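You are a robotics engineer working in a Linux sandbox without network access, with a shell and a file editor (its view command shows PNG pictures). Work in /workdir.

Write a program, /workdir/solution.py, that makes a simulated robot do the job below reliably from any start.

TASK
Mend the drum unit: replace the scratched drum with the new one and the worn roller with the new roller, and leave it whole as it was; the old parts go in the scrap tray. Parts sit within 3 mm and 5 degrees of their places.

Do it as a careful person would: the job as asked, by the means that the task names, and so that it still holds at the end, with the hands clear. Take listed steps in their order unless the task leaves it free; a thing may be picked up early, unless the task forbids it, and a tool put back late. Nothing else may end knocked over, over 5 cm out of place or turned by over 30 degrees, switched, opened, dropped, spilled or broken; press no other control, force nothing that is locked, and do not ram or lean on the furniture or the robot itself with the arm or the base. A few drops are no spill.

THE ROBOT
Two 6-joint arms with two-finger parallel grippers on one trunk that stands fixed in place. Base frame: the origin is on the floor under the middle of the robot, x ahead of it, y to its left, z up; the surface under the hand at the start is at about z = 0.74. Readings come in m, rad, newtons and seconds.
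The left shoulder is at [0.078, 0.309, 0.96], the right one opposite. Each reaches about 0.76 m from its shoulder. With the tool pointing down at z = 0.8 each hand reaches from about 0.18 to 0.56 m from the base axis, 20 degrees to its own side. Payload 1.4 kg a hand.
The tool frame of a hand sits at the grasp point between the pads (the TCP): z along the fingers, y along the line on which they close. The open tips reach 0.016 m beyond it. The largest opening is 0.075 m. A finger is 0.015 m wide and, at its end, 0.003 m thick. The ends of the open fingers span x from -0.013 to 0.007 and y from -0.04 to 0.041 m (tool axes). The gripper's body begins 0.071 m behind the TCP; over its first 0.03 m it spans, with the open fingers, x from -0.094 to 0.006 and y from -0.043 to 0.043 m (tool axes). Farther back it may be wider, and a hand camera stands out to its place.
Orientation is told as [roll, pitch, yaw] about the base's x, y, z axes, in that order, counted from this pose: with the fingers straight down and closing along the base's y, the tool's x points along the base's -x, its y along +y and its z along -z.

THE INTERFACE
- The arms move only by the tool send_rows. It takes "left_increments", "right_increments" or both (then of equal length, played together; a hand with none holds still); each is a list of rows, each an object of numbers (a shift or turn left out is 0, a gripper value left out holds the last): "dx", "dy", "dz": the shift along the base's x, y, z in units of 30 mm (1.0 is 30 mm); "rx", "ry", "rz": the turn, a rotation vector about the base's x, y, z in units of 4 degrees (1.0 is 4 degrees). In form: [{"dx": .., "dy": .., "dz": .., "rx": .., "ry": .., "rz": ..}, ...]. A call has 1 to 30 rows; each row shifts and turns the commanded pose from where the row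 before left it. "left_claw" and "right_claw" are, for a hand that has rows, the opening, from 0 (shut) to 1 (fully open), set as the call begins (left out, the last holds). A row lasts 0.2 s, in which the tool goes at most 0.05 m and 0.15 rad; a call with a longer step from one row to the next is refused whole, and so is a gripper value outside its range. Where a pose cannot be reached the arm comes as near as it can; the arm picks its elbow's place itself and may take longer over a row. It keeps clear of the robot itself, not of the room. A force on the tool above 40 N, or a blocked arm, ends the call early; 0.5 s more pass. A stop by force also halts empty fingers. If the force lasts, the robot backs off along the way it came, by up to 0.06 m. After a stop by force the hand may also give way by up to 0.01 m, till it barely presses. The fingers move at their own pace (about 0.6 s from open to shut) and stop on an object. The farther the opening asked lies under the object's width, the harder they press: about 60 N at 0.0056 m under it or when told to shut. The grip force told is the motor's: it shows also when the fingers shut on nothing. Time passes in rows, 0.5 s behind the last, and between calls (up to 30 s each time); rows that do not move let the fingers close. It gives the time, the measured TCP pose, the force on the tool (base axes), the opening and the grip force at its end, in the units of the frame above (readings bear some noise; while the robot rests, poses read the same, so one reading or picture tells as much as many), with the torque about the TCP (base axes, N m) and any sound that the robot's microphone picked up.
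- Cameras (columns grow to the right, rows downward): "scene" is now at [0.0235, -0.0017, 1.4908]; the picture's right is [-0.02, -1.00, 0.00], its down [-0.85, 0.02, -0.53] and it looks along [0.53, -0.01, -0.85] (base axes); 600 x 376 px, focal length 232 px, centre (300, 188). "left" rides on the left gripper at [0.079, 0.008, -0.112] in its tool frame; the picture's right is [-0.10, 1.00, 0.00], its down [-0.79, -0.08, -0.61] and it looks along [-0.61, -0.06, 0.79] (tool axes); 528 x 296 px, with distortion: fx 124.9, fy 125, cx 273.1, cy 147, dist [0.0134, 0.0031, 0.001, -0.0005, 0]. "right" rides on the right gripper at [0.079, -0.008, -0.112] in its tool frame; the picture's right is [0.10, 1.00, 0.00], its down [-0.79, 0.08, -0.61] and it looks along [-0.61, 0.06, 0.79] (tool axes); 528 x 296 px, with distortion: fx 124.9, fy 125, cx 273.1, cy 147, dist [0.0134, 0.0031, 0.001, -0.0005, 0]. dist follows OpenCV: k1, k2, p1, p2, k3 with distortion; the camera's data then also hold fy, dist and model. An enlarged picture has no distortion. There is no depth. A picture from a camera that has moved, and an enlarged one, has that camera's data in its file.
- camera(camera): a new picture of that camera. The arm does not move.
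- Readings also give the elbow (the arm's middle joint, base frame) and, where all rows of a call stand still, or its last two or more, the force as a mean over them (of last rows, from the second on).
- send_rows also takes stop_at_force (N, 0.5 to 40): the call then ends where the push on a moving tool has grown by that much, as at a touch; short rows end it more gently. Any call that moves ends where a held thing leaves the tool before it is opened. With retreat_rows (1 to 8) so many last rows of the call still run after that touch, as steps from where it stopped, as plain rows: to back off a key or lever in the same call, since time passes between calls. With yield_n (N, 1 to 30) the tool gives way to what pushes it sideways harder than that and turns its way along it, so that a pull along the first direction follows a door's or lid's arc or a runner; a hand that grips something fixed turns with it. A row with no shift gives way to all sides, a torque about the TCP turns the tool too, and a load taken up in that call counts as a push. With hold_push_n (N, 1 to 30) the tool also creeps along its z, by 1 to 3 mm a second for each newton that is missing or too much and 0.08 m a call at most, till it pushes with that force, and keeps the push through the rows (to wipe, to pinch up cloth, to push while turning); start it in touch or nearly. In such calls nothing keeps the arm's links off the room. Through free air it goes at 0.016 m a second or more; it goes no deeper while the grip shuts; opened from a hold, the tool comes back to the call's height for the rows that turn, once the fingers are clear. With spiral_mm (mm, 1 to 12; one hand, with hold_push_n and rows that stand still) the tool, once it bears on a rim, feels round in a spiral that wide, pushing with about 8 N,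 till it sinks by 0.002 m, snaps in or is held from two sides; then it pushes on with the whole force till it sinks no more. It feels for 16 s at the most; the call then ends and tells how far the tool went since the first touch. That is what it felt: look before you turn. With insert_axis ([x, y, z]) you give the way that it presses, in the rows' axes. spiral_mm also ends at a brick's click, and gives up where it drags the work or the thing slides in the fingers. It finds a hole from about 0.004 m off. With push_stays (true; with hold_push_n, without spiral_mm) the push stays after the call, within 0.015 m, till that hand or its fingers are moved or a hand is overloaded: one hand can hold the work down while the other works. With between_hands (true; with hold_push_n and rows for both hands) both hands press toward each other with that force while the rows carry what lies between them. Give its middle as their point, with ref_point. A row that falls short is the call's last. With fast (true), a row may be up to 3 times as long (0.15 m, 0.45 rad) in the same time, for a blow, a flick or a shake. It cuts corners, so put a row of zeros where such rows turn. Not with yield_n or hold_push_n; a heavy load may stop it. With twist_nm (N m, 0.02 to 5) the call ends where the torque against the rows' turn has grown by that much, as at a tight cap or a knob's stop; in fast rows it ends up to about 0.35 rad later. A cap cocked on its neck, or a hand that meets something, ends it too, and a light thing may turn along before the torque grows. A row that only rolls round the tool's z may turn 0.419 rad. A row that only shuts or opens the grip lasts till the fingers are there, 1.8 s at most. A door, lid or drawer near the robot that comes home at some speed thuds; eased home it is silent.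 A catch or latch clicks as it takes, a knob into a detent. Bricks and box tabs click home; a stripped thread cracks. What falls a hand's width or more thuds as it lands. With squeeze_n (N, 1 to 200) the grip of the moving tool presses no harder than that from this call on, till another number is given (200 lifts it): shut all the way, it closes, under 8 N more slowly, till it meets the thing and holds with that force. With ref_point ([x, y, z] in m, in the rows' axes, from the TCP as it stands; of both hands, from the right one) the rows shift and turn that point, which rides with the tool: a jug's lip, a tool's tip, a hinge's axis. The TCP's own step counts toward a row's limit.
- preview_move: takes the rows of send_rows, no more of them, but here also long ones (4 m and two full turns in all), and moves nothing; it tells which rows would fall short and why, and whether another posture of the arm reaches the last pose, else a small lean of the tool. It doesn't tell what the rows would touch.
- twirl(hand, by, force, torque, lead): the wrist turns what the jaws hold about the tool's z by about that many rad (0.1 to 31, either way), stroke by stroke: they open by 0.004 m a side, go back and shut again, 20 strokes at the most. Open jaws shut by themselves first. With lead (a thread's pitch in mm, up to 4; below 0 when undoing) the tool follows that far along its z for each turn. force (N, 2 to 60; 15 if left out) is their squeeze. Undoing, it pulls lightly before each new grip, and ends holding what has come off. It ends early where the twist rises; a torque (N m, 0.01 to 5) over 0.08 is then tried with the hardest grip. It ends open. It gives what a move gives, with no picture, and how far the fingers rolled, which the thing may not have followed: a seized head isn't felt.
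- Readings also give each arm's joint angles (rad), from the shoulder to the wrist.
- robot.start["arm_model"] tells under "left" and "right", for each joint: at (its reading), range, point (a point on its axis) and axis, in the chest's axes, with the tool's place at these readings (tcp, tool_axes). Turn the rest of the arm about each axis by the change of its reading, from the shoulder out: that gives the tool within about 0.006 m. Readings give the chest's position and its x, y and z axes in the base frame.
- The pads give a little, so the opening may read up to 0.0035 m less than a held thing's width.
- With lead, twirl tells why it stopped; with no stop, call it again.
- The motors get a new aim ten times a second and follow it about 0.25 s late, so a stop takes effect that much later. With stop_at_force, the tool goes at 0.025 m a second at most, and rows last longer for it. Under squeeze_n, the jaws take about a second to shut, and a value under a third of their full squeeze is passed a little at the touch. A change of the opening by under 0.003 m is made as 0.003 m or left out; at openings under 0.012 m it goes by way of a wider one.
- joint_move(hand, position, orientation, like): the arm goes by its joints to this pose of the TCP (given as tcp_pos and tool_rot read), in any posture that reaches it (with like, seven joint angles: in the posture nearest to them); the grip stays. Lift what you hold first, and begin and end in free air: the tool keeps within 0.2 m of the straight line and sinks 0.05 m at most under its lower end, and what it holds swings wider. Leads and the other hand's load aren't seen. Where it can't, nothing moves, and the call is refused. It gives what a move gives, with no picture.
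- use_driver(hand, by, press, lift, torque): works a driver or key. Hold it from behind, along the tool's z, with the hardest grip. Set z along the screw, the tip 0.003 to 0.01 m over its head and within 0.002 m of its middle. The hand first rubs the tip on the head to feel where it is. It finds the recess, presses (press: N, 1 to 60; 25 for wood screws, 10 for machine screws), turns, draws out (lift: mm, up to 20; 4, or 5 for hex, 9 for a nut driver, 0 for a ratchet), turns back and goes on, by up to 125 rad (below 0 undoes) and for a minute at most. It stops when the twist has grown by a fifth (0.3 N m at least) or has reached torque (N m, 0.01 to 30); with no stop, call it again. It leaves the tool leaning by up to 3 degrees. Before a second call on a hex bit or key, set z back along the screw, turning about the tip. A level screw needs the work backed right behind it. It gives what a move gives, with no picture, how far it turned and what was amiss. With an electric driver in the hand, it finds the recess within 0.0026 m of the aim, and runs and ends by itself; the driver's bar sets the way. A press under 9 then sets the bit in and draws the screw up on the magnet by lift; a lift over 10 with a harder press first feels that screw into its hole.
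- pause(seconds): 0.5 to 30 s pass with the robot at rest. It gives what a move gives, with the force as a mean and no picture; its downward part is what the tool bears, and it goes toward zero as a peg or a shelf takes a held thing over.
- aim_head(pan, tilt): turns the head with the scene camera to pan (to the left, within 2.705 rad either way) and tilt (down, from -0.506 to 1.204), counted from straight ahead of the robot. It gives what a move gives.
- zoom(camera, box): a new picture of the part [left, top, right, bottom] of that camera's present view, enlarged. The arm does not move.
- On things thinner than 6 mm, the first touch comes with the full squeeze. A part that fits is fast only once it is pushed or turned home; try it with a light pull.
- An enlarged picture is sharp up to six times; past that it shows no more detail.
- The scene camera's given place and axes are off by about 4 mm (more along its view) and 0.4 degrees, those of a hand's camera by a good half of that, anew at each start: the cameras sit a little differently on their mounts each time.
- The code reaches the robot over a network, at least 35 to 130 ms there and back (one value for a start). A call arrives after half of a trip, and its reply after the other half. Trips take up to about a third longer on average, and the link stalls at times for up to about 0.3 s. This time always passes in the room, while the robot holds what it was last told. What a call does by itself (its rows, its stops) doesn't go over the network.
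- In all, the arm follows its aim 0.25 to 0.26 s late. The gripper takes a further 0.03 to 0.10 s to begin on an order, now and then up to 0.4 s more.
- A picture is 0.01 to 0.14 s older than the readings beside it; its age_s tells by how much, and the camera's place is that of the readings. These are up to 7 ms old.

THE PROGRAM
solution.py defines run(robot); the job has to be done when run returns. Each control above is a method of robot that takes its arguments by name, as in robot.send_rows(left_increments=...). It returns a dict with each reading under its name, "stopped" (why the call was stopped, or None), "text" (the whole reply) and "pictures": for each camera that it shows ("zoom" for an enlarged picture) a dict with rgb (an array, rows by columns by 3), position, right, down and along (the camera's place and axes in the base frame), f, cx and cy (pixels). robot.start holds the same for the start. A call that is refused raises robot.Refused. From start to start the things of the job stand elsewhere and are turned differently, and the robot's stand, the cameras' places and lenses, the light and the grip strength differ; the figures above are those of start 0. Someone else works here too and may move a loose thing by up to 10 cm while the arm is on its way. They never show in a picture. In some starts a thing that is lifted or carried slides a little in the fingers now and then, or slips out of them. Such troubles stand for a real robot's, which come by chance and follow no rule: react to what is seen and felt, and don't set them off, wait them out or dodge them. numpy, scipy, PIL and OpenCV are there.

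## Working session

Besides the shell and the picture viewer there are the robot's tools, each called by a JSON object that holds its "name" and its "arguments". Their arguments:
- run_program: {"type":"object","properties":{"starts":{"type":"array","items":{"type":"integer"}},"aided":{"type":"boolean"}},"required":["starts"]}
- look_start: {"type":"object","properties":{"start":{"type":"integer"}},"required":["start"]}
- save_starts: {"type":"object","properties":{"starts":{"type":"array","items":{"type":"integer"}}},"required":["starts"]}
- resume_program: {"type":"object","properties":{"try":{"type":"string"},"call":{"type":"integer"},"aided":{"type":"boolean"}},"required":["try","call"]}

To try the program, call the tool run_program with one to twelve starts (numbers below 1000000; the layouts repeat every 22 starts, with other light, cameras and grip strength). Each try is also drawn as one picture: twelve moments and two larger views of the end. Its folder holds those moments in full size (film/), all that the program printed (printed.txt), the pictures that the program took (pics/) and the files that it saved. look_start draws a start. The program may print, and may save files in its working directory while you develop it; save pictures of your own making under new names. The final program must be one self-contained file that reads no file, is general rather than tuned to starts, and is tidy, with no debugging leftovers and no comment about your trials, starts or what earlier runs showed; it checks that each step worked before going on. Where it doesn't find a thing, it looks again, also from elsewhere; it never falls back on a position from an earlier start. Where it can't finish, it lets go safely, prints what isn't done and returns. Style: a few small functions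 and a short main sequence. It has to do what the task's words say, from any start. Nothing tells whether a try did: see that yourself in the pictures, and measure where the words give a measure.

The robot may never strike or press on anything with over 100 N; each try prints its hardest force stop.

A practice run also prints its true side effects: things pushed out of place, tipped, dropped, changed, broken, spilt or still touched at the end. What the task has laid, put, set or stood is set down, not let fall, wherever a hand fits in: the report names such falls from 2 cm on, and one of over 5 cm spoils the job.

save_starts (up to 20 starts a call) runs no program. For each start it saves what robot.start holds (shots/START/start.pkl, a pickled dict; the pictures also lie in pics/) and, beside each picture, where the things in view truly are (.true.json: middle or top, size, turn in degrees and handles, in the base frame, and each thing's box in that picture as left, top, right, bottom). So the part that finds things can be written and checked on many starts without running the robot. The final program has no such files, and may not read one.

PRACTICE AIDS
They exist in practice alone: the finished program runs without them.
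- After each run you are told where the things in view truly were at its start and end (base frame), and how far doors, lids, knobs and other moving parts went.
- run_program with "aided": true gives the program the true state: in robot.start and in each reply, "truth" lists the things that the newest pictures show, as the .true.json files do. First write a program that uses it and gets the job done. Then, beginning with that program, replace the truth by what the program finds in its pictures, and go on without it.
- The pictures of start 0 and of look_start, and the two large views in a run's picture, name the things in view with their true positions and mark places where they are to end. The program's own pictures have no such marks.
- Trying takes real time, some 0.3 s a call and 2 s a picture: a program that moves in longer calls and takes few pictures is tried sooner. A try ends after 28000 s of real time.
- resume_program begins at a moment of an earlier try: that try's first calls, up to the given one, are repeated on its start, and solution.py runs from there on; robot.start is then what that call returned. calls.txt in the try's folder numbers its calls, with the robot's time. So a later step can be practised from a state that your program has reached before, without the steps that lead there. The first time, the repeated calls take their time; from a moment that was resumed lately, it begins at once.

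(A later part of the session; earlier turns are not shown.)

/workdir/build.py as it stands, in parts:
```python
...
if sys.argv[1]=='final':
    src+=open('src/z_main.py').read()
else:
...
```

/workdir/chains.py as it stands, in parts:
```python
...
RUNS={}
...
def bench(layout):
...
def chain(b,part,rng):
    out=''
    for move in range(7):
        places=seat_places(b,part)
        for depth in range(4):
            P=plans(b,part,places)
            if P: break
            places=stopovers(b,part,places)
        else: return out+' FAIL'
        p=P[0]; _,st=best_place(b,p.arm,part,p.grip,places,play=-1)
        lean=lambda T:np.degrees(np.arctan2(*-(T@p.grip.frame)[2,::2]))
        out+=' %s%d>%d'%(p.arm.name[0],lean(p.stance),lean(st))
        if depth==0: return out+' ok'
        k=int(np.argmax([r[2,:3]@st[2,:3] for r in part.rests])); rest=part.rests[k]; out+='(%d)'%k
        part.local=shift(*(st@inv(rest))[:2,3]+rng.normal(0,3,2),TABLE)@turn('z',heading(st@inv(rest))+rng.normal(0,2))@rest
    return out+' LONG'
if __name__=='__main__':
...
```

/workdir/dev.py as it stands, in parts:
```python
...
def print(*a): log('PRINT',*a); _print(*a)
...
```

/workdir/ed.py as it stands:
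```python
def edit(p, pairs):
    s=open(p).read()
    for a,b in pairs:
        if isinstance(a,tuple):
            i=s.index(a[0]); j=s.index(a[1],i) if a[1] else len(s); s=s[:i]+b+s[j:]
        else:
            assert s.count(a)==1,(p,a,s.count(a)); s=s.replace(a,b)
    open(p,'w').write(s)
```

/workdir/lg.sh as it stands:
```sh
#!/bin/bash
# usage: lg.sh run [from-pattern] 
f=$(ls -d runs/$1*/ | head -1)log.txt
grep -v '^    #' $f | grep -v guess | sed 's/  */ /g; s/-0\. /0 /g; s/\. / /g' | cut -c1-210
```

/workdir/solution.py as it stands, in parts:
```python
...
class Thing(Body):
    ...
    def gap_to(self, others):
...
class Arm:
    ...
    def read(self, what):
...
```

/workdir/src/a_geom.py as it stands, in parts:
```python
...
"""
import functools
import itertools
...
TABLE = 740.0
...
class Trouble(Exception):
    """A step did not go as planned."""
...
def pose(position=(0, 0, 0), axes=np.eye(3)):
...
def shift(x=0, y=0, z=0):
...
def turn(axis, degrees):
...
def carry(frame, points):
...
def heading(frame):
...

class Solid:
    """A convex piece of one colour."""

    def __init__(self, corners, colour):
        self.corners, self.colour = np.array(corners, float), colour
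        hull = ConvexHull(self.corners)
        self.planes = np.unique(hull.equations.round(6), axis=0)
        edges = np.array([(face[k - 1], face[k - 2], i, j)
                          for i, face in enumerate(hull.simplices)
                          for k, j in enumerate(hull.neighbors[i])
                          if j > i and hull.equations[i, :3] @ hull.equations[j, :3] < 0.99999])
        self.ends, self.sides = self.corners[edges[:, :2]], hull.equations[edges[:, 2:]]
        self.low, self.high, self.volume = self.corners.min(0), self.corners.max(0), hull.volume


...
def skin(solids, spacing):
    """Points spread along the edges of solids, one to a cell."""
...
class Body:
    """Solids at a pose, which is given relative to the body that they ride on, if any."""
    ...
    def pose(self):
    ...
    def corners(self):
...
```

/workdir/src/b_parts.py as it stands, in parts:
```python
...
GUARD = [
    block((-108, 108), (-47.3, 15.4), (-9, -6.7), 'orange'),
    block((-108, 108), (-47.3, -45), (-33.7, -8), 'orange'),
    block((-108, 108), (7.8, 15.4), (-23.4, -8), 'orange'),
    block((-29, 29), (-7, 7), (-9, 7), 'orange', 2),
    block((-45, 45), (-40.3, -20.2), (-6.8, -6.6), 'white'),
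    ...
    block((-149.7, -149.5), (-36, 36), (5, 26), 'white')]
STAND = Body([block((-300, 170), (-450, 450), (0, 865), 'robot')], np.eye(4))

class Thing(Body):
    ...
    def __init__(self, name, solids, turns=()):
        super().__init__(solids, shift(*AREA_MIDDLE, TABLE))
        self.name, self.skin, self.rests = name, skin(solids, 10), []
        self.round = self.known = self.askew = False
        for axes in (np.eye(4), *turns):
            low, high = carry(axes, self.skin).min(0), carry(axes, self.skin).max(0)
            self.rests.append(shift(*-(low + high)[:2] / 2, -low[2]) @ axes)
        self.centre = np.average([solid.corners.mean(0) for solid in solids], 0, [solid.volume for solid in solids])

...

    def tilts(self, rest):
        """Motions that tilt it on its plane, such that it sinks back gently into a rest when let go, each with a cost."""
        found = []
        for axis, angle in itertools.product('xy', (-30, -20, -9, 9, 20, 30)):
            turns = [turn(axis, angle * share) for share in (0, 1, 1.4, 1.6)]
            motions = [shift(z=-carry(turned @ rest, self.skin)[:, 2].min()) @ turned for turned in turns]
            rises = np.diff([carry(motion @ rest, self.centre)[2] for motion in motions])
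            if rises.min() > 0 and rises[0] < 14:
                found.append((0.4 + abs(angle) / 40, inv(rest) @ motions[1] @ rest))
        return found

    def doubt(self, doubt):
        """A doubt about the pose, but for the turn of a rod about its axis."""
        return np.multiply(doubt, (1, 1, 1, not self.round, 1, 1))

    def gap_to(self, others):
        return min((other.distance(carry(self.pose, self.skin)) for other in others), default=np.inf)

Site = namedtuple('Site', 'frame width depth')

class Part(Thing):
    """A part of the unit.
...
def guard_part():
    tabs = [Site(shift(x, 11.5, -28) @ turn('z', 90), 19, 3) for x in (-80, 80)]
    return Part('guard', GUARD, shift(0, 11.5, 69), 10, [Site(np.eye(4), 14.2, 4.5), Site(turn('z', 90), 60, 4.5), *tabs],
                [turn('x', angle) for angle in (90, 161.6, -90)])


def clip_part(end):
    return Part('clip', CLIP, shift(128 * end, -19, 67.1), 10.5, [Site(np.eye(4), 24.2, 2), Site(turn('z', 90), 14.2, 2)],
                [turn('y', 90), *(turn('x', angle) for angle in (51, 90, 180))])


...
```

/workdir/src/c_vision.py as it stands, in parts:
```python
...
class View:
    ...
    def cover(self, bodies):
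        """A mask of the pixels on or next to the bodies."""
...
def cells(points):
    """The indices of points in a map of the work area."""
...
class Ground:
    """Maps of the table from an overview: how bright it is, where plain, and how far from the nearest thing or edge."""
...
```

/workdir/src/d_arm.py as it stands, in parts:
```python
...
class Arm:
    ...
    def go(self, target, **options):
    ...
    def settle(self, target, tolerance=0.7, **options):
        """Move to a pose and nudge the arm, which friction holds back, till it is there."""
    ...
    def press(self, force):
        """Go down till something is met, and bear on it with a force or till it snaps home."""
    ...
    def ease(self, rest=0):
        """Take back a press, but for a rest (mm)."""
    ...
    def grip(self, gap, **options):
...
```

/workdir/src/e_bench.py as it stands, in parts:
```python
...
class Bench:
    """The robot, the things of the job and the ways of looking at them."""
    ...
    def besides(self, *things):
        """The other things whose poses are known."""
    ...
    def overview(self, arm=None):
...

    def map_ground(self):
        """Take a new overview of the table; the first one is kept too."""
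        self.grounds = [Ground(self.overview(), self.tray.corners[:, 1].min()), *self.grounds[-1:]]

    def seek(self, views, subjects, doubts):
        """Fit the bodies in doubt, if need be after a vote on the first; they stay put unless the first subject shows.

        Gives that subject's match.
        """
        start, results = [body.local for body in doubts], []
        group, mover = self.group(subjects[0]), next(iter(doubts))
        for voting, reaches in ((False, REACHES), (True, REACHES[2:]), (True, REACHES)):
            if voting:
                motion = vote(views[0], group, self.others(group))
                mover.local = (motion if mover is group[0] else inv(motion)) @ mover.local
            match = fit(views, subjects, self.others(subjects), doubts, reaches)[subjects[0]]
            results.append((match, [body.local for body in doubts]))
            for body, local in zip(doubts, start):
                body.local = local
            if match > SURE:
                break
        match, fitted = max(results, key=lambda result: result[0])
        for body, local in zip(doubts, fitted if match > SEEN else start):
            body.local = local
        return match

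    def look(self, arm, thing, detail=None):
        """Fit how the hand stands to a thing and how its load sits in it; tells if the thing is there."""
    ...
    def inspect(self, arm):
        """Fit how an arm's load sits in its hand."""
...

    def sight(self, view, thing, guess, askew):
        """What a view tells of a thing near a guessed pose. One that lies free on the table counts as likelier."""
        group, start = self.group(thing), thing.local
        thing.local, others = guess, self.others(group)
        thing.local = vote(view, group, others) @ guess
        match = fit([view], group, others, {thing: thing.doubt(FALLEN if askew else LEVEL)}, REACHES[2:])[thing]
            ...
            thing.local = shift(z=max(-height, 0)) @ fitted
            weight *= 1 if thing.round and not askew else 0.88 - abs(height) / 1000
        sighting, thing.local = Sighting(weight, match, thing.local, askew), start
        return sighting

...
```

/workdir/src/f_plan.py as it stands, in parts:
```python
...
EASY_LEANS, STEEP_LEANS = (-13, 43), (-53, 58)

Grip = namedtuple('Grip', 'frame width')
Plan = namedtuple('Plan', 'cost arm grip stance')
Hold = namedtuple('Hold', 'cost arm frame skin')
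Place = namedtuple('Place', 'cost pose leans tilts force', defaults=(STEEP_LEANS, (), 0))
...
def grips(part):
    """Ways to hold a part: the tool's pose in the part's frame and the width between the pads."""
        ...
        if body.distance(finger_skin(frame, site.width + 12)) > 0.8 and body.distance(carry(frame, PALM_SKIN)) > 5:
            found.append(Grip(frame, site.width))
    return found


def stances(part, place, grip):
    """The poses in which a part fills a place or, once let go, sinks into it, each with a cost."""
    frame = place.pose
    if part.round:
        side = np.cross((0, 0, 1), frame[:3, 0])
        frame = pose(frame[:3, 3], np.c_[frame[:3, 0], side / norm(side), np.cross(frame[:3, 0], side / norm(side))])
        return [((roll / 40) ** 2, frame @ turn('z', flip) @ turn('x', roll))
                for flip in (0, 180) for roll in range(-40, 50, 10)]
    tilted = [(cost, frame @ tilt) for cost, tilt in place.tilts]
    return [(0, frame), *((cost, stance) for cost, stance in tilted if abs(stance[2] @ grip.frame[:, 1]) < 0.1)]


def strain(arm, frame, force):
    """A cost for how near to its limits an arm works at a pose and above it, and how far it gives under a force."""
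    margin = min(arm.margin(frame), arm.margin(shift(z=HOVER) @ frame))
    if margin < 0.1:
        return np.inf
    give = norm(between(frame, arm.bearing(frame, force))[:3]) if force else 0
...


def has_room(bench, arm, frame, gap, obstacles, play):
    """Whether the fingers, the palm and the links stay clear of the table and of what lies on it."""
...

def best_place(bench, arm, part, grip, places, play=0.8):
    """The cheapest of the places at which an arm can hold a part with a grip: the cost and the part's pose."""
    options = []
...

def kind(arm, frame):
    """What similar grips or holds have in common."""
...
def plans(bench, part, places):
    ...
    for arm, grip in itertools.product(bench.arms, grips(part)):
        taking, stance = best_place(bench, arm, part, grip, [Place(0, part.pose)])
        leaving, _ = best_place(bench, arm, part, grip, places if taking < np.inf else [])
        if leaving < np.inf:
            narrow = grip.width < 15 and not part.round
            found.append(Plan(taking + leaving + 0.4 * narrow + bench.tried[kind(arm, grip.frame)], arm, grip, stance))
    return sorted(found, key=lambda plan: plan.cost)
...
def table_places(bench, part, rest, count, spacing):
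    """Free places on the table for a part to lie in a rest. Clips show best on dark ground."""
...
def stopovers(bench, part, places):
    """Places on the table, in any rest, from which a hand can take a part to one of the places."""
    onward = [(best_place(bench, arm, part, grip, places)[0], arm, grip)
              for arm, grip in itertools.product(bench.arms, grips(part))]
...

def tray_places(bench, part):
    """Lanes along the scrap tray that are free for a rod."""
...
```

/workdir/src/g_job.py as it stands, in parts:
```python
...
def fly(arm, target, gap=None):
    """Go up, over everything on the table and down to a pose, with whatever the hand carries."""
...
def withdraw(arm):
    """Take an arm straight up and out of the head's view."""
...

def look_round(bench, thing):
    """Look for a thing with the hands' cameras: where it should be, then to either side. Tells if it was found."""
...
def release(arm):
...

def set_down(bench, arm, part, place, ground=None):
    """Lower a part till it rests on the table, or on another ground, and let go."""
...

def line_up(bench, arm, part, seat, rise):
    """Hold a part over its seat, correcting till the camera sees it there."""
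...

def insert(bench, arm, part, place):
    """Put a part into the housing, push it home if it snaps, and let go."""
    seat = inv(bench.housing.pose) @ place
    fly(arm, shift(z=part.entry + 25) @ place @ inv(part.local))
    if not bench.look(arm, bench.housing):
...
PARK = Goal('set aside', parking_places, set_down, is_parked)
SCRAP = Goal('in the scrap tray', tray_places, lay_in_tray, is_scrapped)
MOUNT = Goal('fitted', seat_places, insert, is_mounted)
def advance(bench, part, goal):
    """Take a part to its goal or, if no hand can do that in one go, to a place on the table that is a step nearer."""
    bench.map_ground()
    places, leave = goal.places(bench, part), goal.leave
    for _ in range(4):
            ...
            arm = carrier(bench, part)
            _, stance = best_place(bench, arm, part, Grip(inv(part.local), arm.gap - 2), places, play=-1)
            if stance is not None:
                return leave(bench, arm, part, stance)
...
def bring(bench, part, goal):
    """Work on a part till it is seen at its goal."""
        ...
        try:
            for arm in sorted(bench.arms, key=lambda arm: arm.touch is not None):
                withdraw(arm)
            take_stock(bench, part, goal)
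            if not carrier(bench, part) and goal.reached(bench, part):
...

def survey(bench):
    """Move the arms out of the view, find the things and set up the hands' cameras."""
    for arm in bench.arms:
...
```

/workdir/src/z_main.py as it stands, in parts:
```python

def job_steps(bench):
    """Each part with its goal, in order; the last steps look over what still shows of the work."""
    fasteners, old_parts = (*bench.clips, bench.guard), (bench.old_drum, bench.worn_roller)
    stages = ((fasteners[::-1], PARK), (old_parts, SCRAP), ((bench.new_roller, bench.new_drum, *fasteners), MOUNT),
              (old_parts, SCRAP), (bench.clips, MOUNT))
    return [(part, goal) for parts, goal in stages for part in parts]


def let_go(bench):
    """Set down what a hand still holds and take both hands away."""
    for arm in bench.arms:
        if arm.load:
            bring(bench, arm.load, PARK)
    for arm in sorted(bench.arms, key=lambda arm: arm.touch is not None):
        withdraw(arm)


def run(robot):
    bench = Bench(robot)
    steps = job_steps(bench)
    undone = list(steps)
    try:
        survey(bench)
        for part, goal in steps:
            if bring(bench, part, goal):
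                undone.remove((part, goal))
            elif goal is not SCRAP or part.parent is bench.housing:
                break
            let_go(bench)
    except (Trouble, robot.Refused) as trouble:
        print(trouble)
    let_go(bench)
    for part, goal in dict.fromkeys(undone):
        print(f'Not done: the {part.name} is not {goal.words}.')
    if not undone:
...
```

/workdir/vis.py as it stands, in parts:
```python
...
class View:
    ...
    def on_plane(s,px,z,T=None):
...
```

```bash
cd /workdir && ./lg.sh 040_start14 | grep -n -A60 'DROP guard' | grep -v '^[0-9]*- f[0-9]' | cut -c1-200 | head -70; ls runs/040_start14 | grep -v '^[fs][0-9]' | head -40
```

```text
44:DROP guard [ 404.1 -100.2 865.8 -4.6 -0.9 -111.8]
45-PRINT guard: the guard slipped out
49- search guard None #84 [[321, -104, -103], [335, -72, 69], [286, -114, 24], [327, -8, 114], [507, -315, 153]]
50- truth [('drum guard', [0.331, -0.068, 0.757], -111.0, 160)]
51- s007 guard [ 321 -104 -103.] ev 45 m 0.07 [ 311.5 -76.5 748.6 161.6 0 -111.3] h 0 err [ -1.5 -15.5 -0.8 -0.3] 3s
52- s008 guard [335 -72 69.] ev 181 m 0.95 [ 316.3 -64.7 748.6 161.6 0 -111.3] h 0 err [ 3.3 -3.8 -0.8 -0.3] 5s
54-look_round guard #87
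57- search guard right #92 [[323, -67, -111], [333, -71, 69], [509, -347, 6], [383, -32, 24], [281, -117, 24]]
58- truth [('drum guard', [0.331, -0.068, 0.757], -111.0, 160)]
59- s009 guard [ 323 -67 -111.] ev 89 m 0.93 [ 316 -63.9 748.6 161.6 0 -111.3] h 0 err [ 3.1 -2.9 -0.8 -0.3] 16s
62-bring clip #97
66- misfit [0.1 0.1 0 ] [ 0 0 0 0 0 -0.1]
67-hold_down left #102
72-take right clip #124
77- grip [ 1.1 0 15 0 -10 180 ] 24.2
78-set_down right clip #143
79-DROP clip [ 289.6 -251.3 826.9 0.1 0.1 -118.1]
80-PRINT clip: the clip slipped out
84- search clip None #155 [[290, -251, -118], [418, -203, 85], [289, -233, 85], [527, -31, 85], [447, -174, 85], [533, -21, 56], [458, -163, 56], [420, -205, 56], [498, -91, 56], [806, -145, 28], [436
85- truth [('bearing clip', [0.502, 0.046, 0.802], -118.0, 0), ('bearing clip', [0.287, -0.246, 0.752], -118.0, 0)]
86- s010 clip [ 290 -251 -118.] ev 24 m 0.79 askew [ 269.5 -229.3 818.3 48.8 6.4 61.1] h 63 err [-21.1 18.2 62.9 -0.9] 32s
88-look_round clip #157
91- search clip right #162 [[292, -251, 61], [435, -396, 141], [493, 76, 28], [491, 127, 0], [417, -157, 85]]
92- truth [('bearing clip', [0.502, 0.046, 0.802], -118.0, 0), ('bearing clip', [0.287, -0.246, 0.752], -118.0, 0)]
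93- s011 clip [ 292 -251 61.] ev 28 m 0.84 askew [ 289.4 -249.4 759.3 44.4 -1.3 63.6] h 4 err [-0.7 -1.7 3.7 1.6] 34s
98-take right clip #168
102-PRINT clip: the clip is not where it was
calls.txt
film
film.png
log.txt
over_101.jpg
over_11.jpg
over_14.jpg
over_155.jpg
over_162.jpg
over_168.jpg
over_177.jpg
over_184.jpg
over_193.jpg
over_243.jpg
over_250.jpg
over_260.jpg
over_27.jpg
over_301.jpg
over_31.jpg
over_338.jpg
over_375.jpg
over_429.jpg
over_499.jpg
over_5.jpg
over_541.jpg
over_576.jpg
over_581.jpg
over_586.jpg
over_8.jpg
over_84.jpg
over_92.jpg
pics
printed.txt
solution.py
```

```bash
cd /workdir && cp -r src bak/src_0820 && cat > e.py <<'E'
from ed import edit
edit('src/b_parts.py',[
(('    def tilts(self, rest):','    def doubt('),'''    def tilts(self, rest):
        """Motions that tilt it on its plane so that, let go, it sinks back and stays; each with a cost."""
        found, angles = [], np.arange(0, 91, 5)
        for axis in 'xy':
            slopes = []
            for way in (-1, 1):
                motions = [on_plane(turn(axis, way * angle) @ rest, self.skin) for angle in angles]
                rises = np.array([carry(motion, self.centre)[2] for motion in motions]) - carry(rest, self.centre)[2]
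                top = np.diff(rises, append=-np.inf).clip(max=0).nonzero()[0][0]
                slopes.append((motions, rises, top))
            brim = min(rises[top] for _, rises, top in slopes)
            found += [(0.4 + angles[k] / 40, inv(rest) @ motions[k])
                      for motions, rises, top in slopes for k in range(2, top - 1, 2) if rises[k] < min(4 * brim, 22)]
        return found

'''),
('''Site = namedtuple('Site', 'frame width depth')''','''Site = namedtuple('Site', 'frame width depth cost', defaults=(0,))'''),
('''    tabs = [Site(shift(x, 11.5, -28) @ turn('z', 90), 19, 3) for x in (-80, 80)]
    return Part('guard', GUARD, shift(0, 11.5, 69), 10, [Site(np.eye(4), 14.2, 4.5), Site(turn('z', 90), 60, 4.5), *tabs],
                [turn('x', angle) for angle in (90, 161.6, -90)])
''','''    sites = [Site(np.eye(4), 14.2, 4.5, 0.4), Site(ACROSS, 60, 4.5), Site(shift(z=3) @ ACROSS, 60, 4.5, 1),
             *(Site(shift(x, 11.5, z) @ ACROSS, 19, 3, cost) for x in (-80, 80) for z, cost in ((-28, 0), (-31, 0.5)))]
    return Part('guard', GUARD, shift(0, 11.5, 69), 10, sites, [turn('x', angle) for angle in (90, 161.6, -121.5, -90)])
'''),
('''[Site(np.eye(4), 24.2, 2), Site(turn('z', 90), 14.2, 2)]''','''[Site(np.eye(4), 24.2, 2), Site(ACROSS, 14.2, 2, 0.4)]'''),
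('''STAND = Body(''','''ACROSS = turn('z', 90)
STAND = Body('''),
('''            low, high = carry(axes, self.skin).min(0), carry(axes, self.skin).max(0)
            self.rests.append(shift(*-(low + high)[:2] / 2, -low[2]) @ axes)
''','''            low, high = carry(axes, self.skin).min(0), carry(axes, self.skin).max(0)
            self.rests.append(on_plane(shift(*-(low + high) / 2) @ axes, self.skin))
'''),
])
edit('src/a_geom.py',[('''class Solid:''','''def on_plane(frame, points):
    """A pose raised or lowered till the lowest of its points is at height 0."""
    return shift(z=-carry(frame, points)[:, 2].min()) @ frame


class Solid:''')])
edit('src/f_plan.py',[
("Grip = namedtuple('Grip', 'frame width')","Grip = namedtuple('Grip', 'frame width cost', defaults=(0,))"),
("found.append(Grip(frame, site.width))","found.append(Grip(frame, site.width, site.cost))"),
('''            narrow = grip.width < 15 and not part.round
            found.append(Plan(taking + leaving + 0.4 * narrow + bench.tried''','''            found.append(Plan(taking + leaving + grip.cost + bench.tried'''),
])
edit('src/e_bench.py',[
(('    def map_ground(self):','    def seek('),'''    def map_ground(self, part=None):
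        """Take a new overview of the table, with what the first one shows in place of a part; that one is kept too."""
        view = self.overview()
        if part:
            view.image = np.where(view.cover([part])[..., None], self.grounds[-1].view.image, view.image)
        self.grounds = [Ground(view, self.tray.corners[:, 1].min()), *self.grounds[-1:]]

'''),
])
edit('src/g_job.py',[("    bench.map_ground()\n    places, leave","    bench.map_ground(part)\n    places, leave")])
E
python3 e.py && cat lib.py | head -20 && python3 - <<'E'
from chains import *
b=bench(14)
for p in (b.guard,b.clips[0]):
    print(p.name,p.centre)
    for r in p.rests: print(' ',xyz(r)[3:],[xyz(r@t@inv(r))[3:5].astype(int).tolist() for c,t in p.tilts(r)])
print(len(grips(b.guard)))
E
```

```text
import glob as _g
exec(''.join(open(f).read() for f in sorted(_g.glob('/workdir/src/[a-y]_*.py'))))
import pickle,json
np.set_printoptions(precision=2,suppress=True,linewidth=200)
guard [  0.    -9.27 -11.64]
  [0. 0. 0.] [[-10, 0], [-20, 0], [-30, 0], [10, 0], [20, 0], [30, 0], [40, 0], [50, 0], [0, -10], [0, 10]]
  [90.  0.  0.] [[0, -10], [0, 10]]
  [161.6   0.    0. ] [[-10, 0], [-20, 0], [-30, 0], [-40, 0], [-50, 0], [10, 0], [20, 0], [30, 0], [40, 0], [50, 0], [0, -10], [0, 10]]
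  [-121.5    0.     0. ] [[0, -10], [0, 10]]
  [-90.   0.   0.] [[0, -10], [0, 10]]
clip [-0.   0.  -1.9]
  [0. 0. 0.] [[0, -10], [0, 10]]
  [-0. 90.  0.] [[-10, 0], [-20, 0], [-30, 0], [-40, 0], [-50, 0], [10, 0], [20, 0], [30, 0], [40, 0], [50, 0], [0, -10], [0, -20], [0, -30], [0, -40], [0, -50], [0, -60], [0, 10], [0, 20], [0, 30], [0, 40]]
  [51.  0.  0.] [[0, -10], [0, 10]]
  [90.  0.  0.] [[10, 0], [20, 0]]
  [180.   0.   0.] [[-10, 0], [-20, 0], [-30, 0], [-40, 0], [-50, 0], [10, 0], [20, 0], [30, 0], [40, 0], [50, 0], [0, -10], [0, -20], [0, 10], [0, 20]]
314
```

```bash
cd /workdir && cat > gch2.py <<'E'
from chains import *
rng=np.random.default_rng(int(sys.argv[1])); tally=Counter()
for layout in list(RUNS)[int(sys.argv[1])%2::2]:
    b=bench(layout); part=b.guard; part.parent=None; g=b.grounds[0]; k=int(sys.argv[2]); rest=part.rests[k]
    while True:
        part.local=shift(*b.housing.pose[:2,3]+rng.uniform(-180,180,2),TABLE)@turn('z',rng.uniform(0,360))@rest
        if g.room[cells(carry(part.pose,part.skin))].min()>1 and part.pose[0,3]<585: break
    at=xyz(part.pose@inv(rest))[[0,1,5]].astype(int); t=time.time(); r=chain(b,part,rng); tally[k,r.split()[-1]]+=1; print(layout,k,at,r,'%.0fs'%(time.time()-t),flush=True)
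print(sorted(tally.items()))
E
(python3 gch2.py 0 2 > ha.txt & python3 gch2.py 1 2 > hb.txt; wait); cat ha.txt hb.txt
```

```text
10 2 [538 142 143]  l-16>54(1) l-20>20(1) r-20>20(1) r-20>20(1) r-20>20(1) r-20>20(1) r-20>20(1) LONG 19s
12 2 [534  79 139]  l8>8(2) r-21>49(1) l20>-20(1) l20>-20(1) r40>-10(0) r14>14 ok 26s
14 2 [ 312 -146   71]  r-16>55(1) r20>-20(1) r20>-20(1) r20>-20(1) r20>-20(1) r20>-20(1) r20>-20(1) LONG 21s
8 2 [ 357 -237 -128]  l56>-14(1) r40>-10(0) r14>14 ok 18s
3 2 [ 306 -216   85]  r-16>54(1) l20>-20(1) l20>-20(1) l20>-20(1) l20>-20(1) l20>-20(1) l20>-20(1) LONG 22s
0 2 [ 292 -190  -89]  r11>11(2) r56>-14(1) r20>-20(1) r20>-20(1) r20>-20(1) r20>-20(1) r20>-20(1) LONG 40s
2 2 [577  -5 -68]  l41>-29(1) l40>0(1) r20>-20(1) r20>-20(1) r20>-20(1) r20>-20(1) r20>-20(1) LONG 20s
17 2 [ 555  -85 -146]  r-31>40(1) r14>-25(1) l55>-5(0) l10>10 ok 12s
19 2 [ 542 -109  178]  l41>-29(1) l40>-10(0) l10>10 ok 10s
21 2 [319  54 -81]  l-16>54(1) l-20>20(1) l-14>25(1) l-14>25(1) l-14>25(1) l-14>25(1) l-14>25(1) LONG 19s
[((2, 'LONG'), 6), ((2, 'ok'), 4)]
11 2 [563  13 173]  l16>16(2) l36>-35(1) r40>-40(0) r35>35 ok 22s
13 2 [ 315   85 -105]  l6>6(2) l46>-25(1) l40>-10(0) l10>10 ok 18s
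15 2 [348  86 116]  l-31>40(1) r40>0(1) r20>-20(1) r20>-20(1) r20>-20(1) r20>-20(1) r19>-20(1) LONG 32s
9 2 [573 -58 -90]  l41>-29(1) r55>-5(0) r10>10 ok 12s
7 2 [327  12 -85]  l-21>49(1) l-10>30(1) r-10>30(1) r-10>30(1) r-10>30(1) r-10>30(1) r-10>30(1) LONG 21s
1 2 [303  20  86]  l-16>54(1) l20>-20(1) l20>-20(1) l20>-20(1) l20>-20(1) l20>-20(1) l20>-20(1) LONG 20s
16 2 [355  43 -68]  l46>-25(1) l40>-10(0) l20>20 ok 11s
18 2 [547  98 156]  l41>-29(1) l40>-10(0) l10>10 ok 11s
20 2 [297  82  90]  l-16>54(1) l29>29(1) l-10>30(1) r-5>35(1) l-10>30(1) r-10>30(1) r-5>35(1) LONG 26s
[((2, 'LONG'), 4), ((2, 'ok'), 5)]
```

```bash
cd /workdir && cat > e.py <<'E'
from ed import edit
edit('src/b_parts.py',[
(('    def tilts(self, rest):','    def doubt('),'''    def tipped(self, rest, tilt):
        """A rest tilted about the edge that stays on the plane."""
        pivot = self.skin[carry(tilt @ rest, self.skin)[:, 2].argmin()]
        return pose(carry(rest, pivot) * (1, 1, 0) - carry(tilt @ rest, pivot)) @ tilt @ rest

    def tilts(self, rest):
        """Motions that tilt it so that, let go, it sinks back into a rest and stays; each with a cost."""
        found, angles = [], np.arange(0, 91, 5)
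        for axis in 'xy':
            slopes = []
            for way in (-1, 1):
                frames = [self.tipped(rest, turn(axis, way * angle)) for angle in angles]
                rises = np.array([carry(frame, self.centre)[2] for frame in frames]) - carry(rest, self.centre)[2]
                slopes.append((frames, rises[:np.argmax(np.diff(rises, append=0) < 0) + 1]))
            limit = min(22, *(4 * rises[-1] for _, rises in slopes))
            found += [(0.4 + angles[k] / 40, inv(rest) @ frames[k])
                      for frames, rises in slopes for k in range(2, len(rises) - 2, 2) if rises[k] < limit]
        return found

'''),
('''            self.rests.append(on_plane(shift(*-(low + high) / 2) @ axes, self.skin))
''','''            self.rests.append(shift(*-(low + high)[:2] / 2, -low[2]) @ axes)
'''),
])
edit('src/a_geom.py',[(('def on_plane(','class Solid:'),'')])
edit('src/f_plan.py',[
("Hold = namedtuple(","Stance = namedtuple('Stance', 'cost pose rest')\nHold = namedtuple("),
(('def stances(','def strain('),'''def stances(part, place, grip):
    """The poses in which a part fills a place or, once let go, sinks into it."""
    frame = place.pose
    if part.round:
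        side = np.cross((0, 0, 1), frame[:3, 0])
        frame = pose(frame[:3, 3], np.c_[frame[:3, 0], side / norm(side), np.cross(frame[:3, 0], side / norm(side))])
        return [Stance((roll / 40) ** 2, *[frame @ turn('z', flip) @ turn('x', roll)] * 2)
                for flip in (0, 180) for roll in range(-40, 50, 10)]
    tilted = [Stance(cost, frame @ tilt, frame) for cost, tilt in place.tilts]
    return [Stance(0, frame, frame), *(stance for stance in tilted if abs(stance.pose[2] @ grip.frame[:, 1]) < 0.1)]


def lean_of(frame):
    return np.degrees(np.arctan2(*-frame[2, ::2]))


'''),
(('def best_place(','def kind('),'''def best_stance(bench, arm, part, grip, places, play=0.8):
    """The cheapest stance in which an arm can hold a part at one of the places with a grip, if any."""
    options = []
    for place in places:
        for stance in stances(part, place, grip) if part.round or abs(lean_of(place.pose @ grip.frame)) < 110 else ():
            frame = stance.pose @ grip.frame
            lean = lean_of(frame)
            if place.leans[0] < lean < place.leans[1] and abs(frame[2, 1]) < 0.7:
                cost = place.cost + ((lean - 8) / 50) ** 2 + (lean < EASY_LEANS[0]) + strain(arm, frame, place.force)
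                options += [stance._replace(cost=stance.cost + cost)] * bool(cost < np.inf)
    options.sort(key=lambda stance: stance.cost)
    return next((stance for stance in options[:16]
                 if has_room(bench, arm, stance.pose @ grip.frame, grip.width + 12, bench.besides(part), play)), None)


'''),
('''        taking, stance = best_place(bench, arm, part, grip, [Place(0, part.pose)])
        leaving, _ = best_place(bench, arm, part, grip, places if taking < np.inf else [])
        if leaving < np.inf:
            found.append(Plan(taking + leaving + grip.cost + bench.tried[kind(arm, grip.frame)], arm, grip, stance))
''','''        taking = best_stance(bench, arm, part, grip, [Place(0, part.pose)])
        leaving = taking and best_stance(bench, arm, part, grip, places)
        if leaving:
            cost = taking.cost + leaving.cost + grip.cost + bench.tried[kind(arm, grip.frame)]
            found.append(Plan(cost, arm, grip, taking.pose))
'''),
(('    onward = [(best_place','def tray_places'),'''    onward = [(leaving.cost + grip.cost, arm, grip) for arm, grip in itertools.product(bench.arms, grips(part))
              if (leaving := best_stance(bench, arm, part, grip, places))]
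    onward, found = sorted(onward, key=lambda way: way[0]), []
    for place in (place for rest in part.rests for place in table_places(bench, part, rest, 250, 65)):
        costs = (cost + taking.cost for cost, arm, grip in onward
                 if (taking := best_stance(bench, arm, part, grip, [Place(0, place.pose)])))
        found += [place._replace(cost=place.cost + cost) for cost in itertools.islice(costs, 1)]
    return found


'''),
])
edit('src/g_job.py',[
(('def set_down(','def line_up('),'''def set_down(bench, arm, part, stance, ground=None):
    """Lower a part till it touches the table, or another ground, and let go."""
    place = stance.pose
    fly(arm, shift(z=45) @ place @ inv(part.local))
    if ground:
        local = inv(ground.pose) @ place
        if not bench.look(arm, ground):
            raise Trouble(f'the {ground.name} is not where it was')
        place = ground.pose @ local
        arm.settle(shift(z=45) @ place @ inv(part.local), 3)
    else:
        bench.inspect(arm)
    arm.settle(shift(z=6) @ place @ inv(part.local), 2, pace=10)
    arm.press(0)
    arm.ease()
    release(arm)
    part.local = shift(*(part.pose - place)[:2, 3]) @ place @ inv(stance.pose) @ stance.rest


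def lay_in_tray(bench, arm, part, stance):
    set_down(bench, arm, part, stance, bench.tray)


'''),
('''def insert(bench, arm, part, place):
    """Put a part into the housing, push it home if it snaps, and let go."""
    seat = inv(bench.housing.pose) @ place
    fly(arm, shift(z=part.entry + 25) @ place @ inv(part.local))''','''def insert(bench, arm, part, stance):
    """Put a part into the housing, push it home if it snaps, and let go."""
    seat = inv(bench.housing.pose) @ stance.pose
    fly(arm, shift(z=part.entry + 25) @ stance.pose @ inv(part.local))'''),
('''            _, stance = best_place(bench, arm, part, Grip(inv(part.local), arm.gap - 2), places, play=-1)
            if stance is not None:''','''            stance = best_stance(bench, arm, part, Grip(inv(part.local), arm.gap - 2), places, play=-1)
            if stance:'''),
])
edit('chains.py',[(("        p=P[0]; _,st=","    return out+' LONG'"),'''        p=P[0]; S=best_stance(b,p.arm,part,p.grip,places,play=-1); st=S.pose
        lean=lambda T:np.degrees(np.arctan2(*-(T@p.grip.frame)[2,::2]))
        out+=' %s%d>%d'%(p.arm.name[0],lean(p.stance),lean(st)); st=S.rest
        if depth==0: return out+' ok'
        k=int(np.argmax([r[2,:3]@st[2,:3] for r in part.rests])); rest=part.rests[k]; out+='(%d)'%k
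        part.local=shift(*(st@inv(rest))[:2,3]+rng.normal(0,3,2),TABLE)@turn('z',heading(st@inv(rest))+rng.normal(0,2))@rest
''')])
E
python3 e.py && python3 - <<'E'
from chains import *
b=bench(14)
for p in (b.guard,b.clips[0]):
    print(p.name,p.centre)
    for r in p.rests: print(' ',xyz(r)[3:],[xyz(r@t@inv(r))[3:5].astype(int).tolist() for c,t in p.tilts(r)])
E
(python3 gch2.py 0 2 > ha.txt & python3 gch2.py 1 2 > hb.txt; wait); cat ha.txt hb.txt
```

```text
guard [  0.    -9.27 -11.64]
  [0. 0. 0.] [[-10, 0], [-20, 0], [-30, 0], [10, 0], [20, 0], [30, 0], [40, 0], [50, 0], [0, -10], [0, 10]]
  [90.  0.  0.] [[0, -10], [0, 10]]
  [161.6   0.    0. ] [[-10, 0], [-20, 0], [-30, 0], [-40, 0], [-50, 0], [10, 0], [20, 0], [30, 0], [40, 0], [50, 0], [0, -10], [0, 10]]
  [-121.5    0.     0. ] [[0, -10], [0, 10]]
  [-90.   0.   0.] [[0, -10], [0, 10]]
clip [-0.   0.  -1.9]
  [0. 0. 0.] [[0, -10], [0, 10]]
  [-0. 90.  0.] [[-10, 0], [-20, 0], [-30, 0], [-40, 0], [-50, 0], [10, 0], [20, 0], [30, 0], [40, 0], [50, 0], [0, -10], [0, -20], [0, -30], [0, -40], [0, -50], [0, -60], [0, 10], [0, 20], [0, 30], [0, 40]]
  [51.  0.  0.] [[0, -10], [0, 10]]
  [90.  0.  0.] [[10, 0], [20, 0]]
  [180.   0.   0.] [[-10, 0], [-20, 0], [-30, 0], [-40, 0], [-50, 0], [10, 0], [20, 0], [30, 0], [40, 0], [50, 0], [0, -10], [0, -20], [0, 10], [0, 20]]
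10 2 [538 142 143]  l-16>54(1) l-10>30(0) l0>0 ok 8s
12 2 [534  79 139]  l8>8(2) l-31>40(1) l20>-20(0) l14>14 ok 19s
14 2 [ 312 -146   71]  r-31>40(1) r20>-20(0) r10>10 ok 8s
8 2 [ 318 -107   81]  r-16>54(1) l40>0(0) r14>14 ok 19s
3 2 [ 306 -216   85]  r-16>54(1) l20>-20(0) l29>29 ok 12s
0 2 [306 -58  74]  r-16>55(1) l14>-25(0) l29>29 ok 12s
2 2 [ 256 -136   91]  l-16>54(1) l0>40(0) l10>10 ok 12s
17 2 [517 -73  22]  r21>-49(1) r0>50(0) r29>29 ok 11s
19 2 [591 -25 -92]  r46>-25(1) l40>-10(0) l10>10 ok 11s
21 2 [332 -48  79]  l53>-23(3) l21>-10(4) l0>0(4) l-10>50(0) l29>29 ok 29s
[((2, 'ok'), 10)]
11 2 [563  13 173]  l-31>40(1) l10>50(0) l-5>-5 ok 8s
13 2 [ 315   85 -105]  l6>6(2) l46>-25(1) l40>-10(0) l10>10 ok 16s
15 2 [348  86 116]  l-31>40(1) r40>0(0) l25>25 ok 16s
9 2 [573 -58 -90]  l41>-29(1) r55>-5(0) r10>10 ok 13s
7 2 [327  12 -85]  l-21>49(1) l-10>30(0) r0>0 ok 12s
1 2 [303  20  86]  l-16>54(1) l0>40(0) l0>0 ok 10s
16 2 [331  52 126]  l-31>40(1) l0>40(0) l20>20 ok 12s
18 2 [ 310 -100  101]  l-16>54(1) l-10>30(0) l5>5 ok 11s
20 2 [304  36  96]  l-26>45(1) l20>-20(0) l10>10 ok 10s
[((2, 'ok'), 9)]
```

```bash
cd /workdir && (python3 chains.py c 3 1 > ha.txt & (python3 gch2.py 0 4; python3 gch2.py 1 3)  > hb.txt; wait); cat ha.txt hb.txt
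```

```text
11 0 [559  10]  l29>29 ok 0s
11 1 [496  69]  l14>14(1) l45>-35(0) l5>5 ok 22s
11 2 [310 263]  l46>-5 ok 0s
11 3 [290 246]  l-10>29(2) l-11>40 ok 2s
11 4 [532 128]  l15>15(4) l45>-5(1) l45>-35(0) l5>5 ok 73s
13 0 [289  14]  r5>5 ok 0s
13 1 [304 -16]  l10>10(1) l-29>50(0) r5>5 ok 25s
13 2 [326 116]  r-16>35 ok 0s
13 3 [283 -19]  l29>-9(2) r46>-5 ok 4s
13 4 [279 105]  l-10>40(1) l-29>50(0) r5>5 ok 23s
15 0 [323  29]  r14>14 ok 0s
15 1 [323  16]  l40>-40(0) r14>14 ok 4s
15 2 [ 407 -122]  r46>-5(0) r14>14 ok 5s
15 3 [373 111]  l-5>34(2) r-36>14 ok 4s
15 4 [386  45]  l-5>45(1) r45>-35(0) r14>14 ok 25s
[((0, 'ok'), 3), ((1, 'ok'), 3), ((2, 'ok'), 3), ((3, 'ok'), 3), ((4, 'ok'), 3)]
10 4 [302 104  79]  r0>0(4) l-14>45(0) l14>14 ok 9s
12 4 [ 280 -150   58]  r-10>-10(4) l0>0(4) l40>-20(0) r14>14 ok 17s
14 4 [ 309  -20 -102]  l0>0(4) l-25>35(0) l29>29 ok 7s
8 4 [ 341 -118  117]  l-10>50(0) r14>14 ok 3s
3 4 [552 -15  76]  l40>-20(0) l29>29 ok 2s
0 4 [ 323 -114  104]  l-10>50(0) l40>40 ok 2s
2 4 [ 304 -130   61]  r0>0(4) r-20>40(0) r14>14 ok 12s
17 4 [483 -46  42]  l40>-20(0) l10>10 ok 3s
19 4 [ 552  -34 -138]  r-10>-10(4) l0>0(4) l-20>40(0) r20>20 ok 25s
21 4 [346  49 -87]  l0>0(4) l-10>50(0) l29>29 ok 8s
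[((4, 'ok'), 10)]
11 3 [563  13 173]  l33>6(2) l36>-35(1) r40>-40(0) r35>35 ok 22s
13 3 [325 103  80]  l21>-10(4) l40>-20(0) l10>10 ok 7s
15 3 [ 417 -131   85]  l21>-10(4) l-5>55(0) l25>25 ok 14s
9 3 [ 554   -4 -111]  l38>-8(2) l51>-20(1) r40>-10(0) r10>10 ok 31s
7 3 [ 330  -25 -101]  r-8>-8(3) r21>-10(4) r-20>40(0) r14>14 ok 26s
1 3 [290 175  88]  l16>-14(4) l-20>40(0) l5>5 ok 9s
16 3 [374  17 -83]  r3>35(4) l-10>50(0) l20>20 ok 9s
18 3 [529 107 -20]  l21>-10(4) l-10>-10(4) l-10>-10(4) l0>0(4) FAIL 52s
20 3 [324 -94 -81]  r3>35(4) l-10>50(0) l10>10 ok 9s
[((3, 'FAIL'), 1), ((3, 'ok'), 8)]
```

```bash
cd /workdir && cat > e.py <<'E'
from ed import edit
edit('src/e_bench.py',[
('''    def sight(self, view, thing, guess, askew):''','''    def is_propped(self, thing):
        """Whether there is more under a thing than the bare table."""
        return (not self.grounds or self.grounds[-1].room[cells(thing.corners)].min() < 6
                or thing.gap_to(self.besides(thing)) < 8)

    def sight(self, view, thing, guess, askew):'''),
('''            weight *= 1 if thing.round and not askew else 0.88 - abs(height) / 1000
''','''            weight *= 1 if thing.round and not askew else 0.88 - abs(height) / 1000
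            weight *= 1 if self.is_propped(thing) else 0.6
'''),
])
open('src/z_main.py','w').write('''

def job_steps(bench):
    """Each part with its goal, in order; the last steps look over what still shows of the work."""
    fasteners, old_parts = (*bench.clips, bench.guard), (bench.old_drum, bench.worn_roller)
    stages = ((fasteners[::-1], PARK), (old_parts, SCRAP), ((bench.new_roller, bench.new_drum, *fasteners), MOUNT),
              (old_parts, SCRAP), (bench.clips, MOUNT))
    return [(part, goal) for parts, goal in stages for part in parts]


def let_go(bench):
    """Set down what a hand still holds and take both hands away."""
    for arm in bench.arms:
        if arm.load:
            bring(bench, arm.load, PARK)
    withdraw_both(bench)


def run(robot):
    bench = Bench(robot)
    steps, reached = job_steps(bench), {}
    with reported(bench, 'survey'):
        survey(bench)
        for part, goal in steps:
            reached[part] = bring(bench, part, goal) and goal
            if not reached[part] and (goal is not SCRAP or part.parent is bench.housing):
                break
            let_go(bench)
    with reported(bench, 'letting go'):
        let_go(bench)
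    undone = [f'the {part.name} is not {goal.words}' for part, goal in dict(steps).items() if reached.get(part) != goal]
    print(f'Not done: {"; ".join(undone)}.' if undone else 'The drum unit is mended.')
''')
edit('src/z_main.py',[('''    with reported(bench, 'survey'):
        survey(bench)''','''    try:
        survey(bench)'''),('''    with reported(bench, 'letting go'):
        let_go(bench)
''','''    except (Trouble, robot.Refused) as trouble:
        print(trouble)
    with contextlib.suppress(Trouble, robot.Refused):
        let_go(bench)
''')])
edit('src/a_geom.py',[('import functools','import contextlib\nimport functools')])
edit('src/g_job.py',[('''def look_round(''','''def withdraw_both(bench):
    """A hand that holds the housing down goes last."""
    for arm in sorted(bench.arms, key=lambda arm: arm.touch is not None):
        withdraw(arm)


def look_round('''),('''            for arm in sorted(bench.arms, key=lambda arm: arm.touch is not None):
                withdraw(arm)
            take_stock''','''            withdraw_both(bench)
            take_stock''')])
E
python3 e.py && sed -i 's/^SEED=.*/SEED=2/' exp_t.py && python3 build.py dev && python3 -c "import ast;ast.parse(open('solution.py').read())"
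```

```text
(no output)
```

{"name": "run_program", "arguments": {"starts": [33], "aided": true}}

```text
start 33: the program ran to its end; ended at 1058 s after 755 calls; force stops 2, the hardest at 48 N; side effects: none; picture: runs/041_start33/film.png
truly, at the start (base frame, m): drum housing middle [0.397, 0.139, 0.77], turned -141.0 degrees; new roller middle [0.503, 0.297, 0.758], turned 5.0 degrees; new drum middle [0.499, 0.342, 0.764], turned 5.0 degrees; drum guard middle [0.394, 0.142, 0.796], turned -141.0 degrees; bearing clip middle [0.485, 0.233, 0.802], turned -141.0 degrees; bearing clip middle [0.285, 0.073, 0.802], turned -141.0 degrees; scratched drum middle [0.385, 0.153, 0.784], turned -141.0 degrees; scrap top [0.555, -0.113, 0.744], turned -90.0 degrees; memory carton middle [0.275, 0.34, 0.748], turned -98.0 degrees; roller rest middle [0.501, 0.322, 0.752], turned 5.0 degrees; push pin middle [0.512, 0.455, 0.766], turned 90.0 degrees; scrap tray middle [0.555, -0.113, 0.756], turned -90.0 degrees; memory card middle [0.435, 0.512, 0.761], turned -90.0 degrees; memory card middle [0.47, 0.512, 0.761], turned -90.0 degrees; push pin middle [0.512, 0.493, 0.766], turned 90.0 degrees; push pin middle [0.512, 0.531, 0.766], turned 90.0 degrees
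truly, at the end (base frame, m): drum housing middle [0.389, 0.148, 0.77], turned -145.0 degrees; new roller middle [0.379, 0.164, 0.766], turned 35.0 degrees; new drum middle [0.378, 0.163, 0.784], turned 35.0 degrees; drum guard middle [0.387, 0.152, 0.796], turned -145.0 degrees; bearing clip middle [0.484, 0.236, 0.802], turned -146.0 degrees; bearing clip middle [0.273, 0.091, 0.802], turned -146.0 degrees; scratched drum middle [0.556, -0.13, 0.756], turned 180.0 degrees; worn roller middle [0.557, -0.079, 0.75], turned 179.0 degrees; scrap top [0.556, -0.11, 0.744], turned -91.0 degrees; memory carton middle [0.275, 0.34, 0.748], turned -98.0 degrees; memory card middle [0.435, 0.512, 0.761], turned -90.0 degrees; memory card middle [0.47, 0.512, 0.761], turned -90.0 degrees; push pin middle [0.512, 0.455, 0.766], turned 90.0 degrees; push pin middle [0.512, 0.493, 0.766], turned 90.0 degrees; push pin middle [0.512, 0.531, 0.766], turned 90.0 degrees; roller rest middle [0.501, 0.323, 0.752], turned 4.0 degrees
guard: the grip missed the guard
The drum unit is mended.
```

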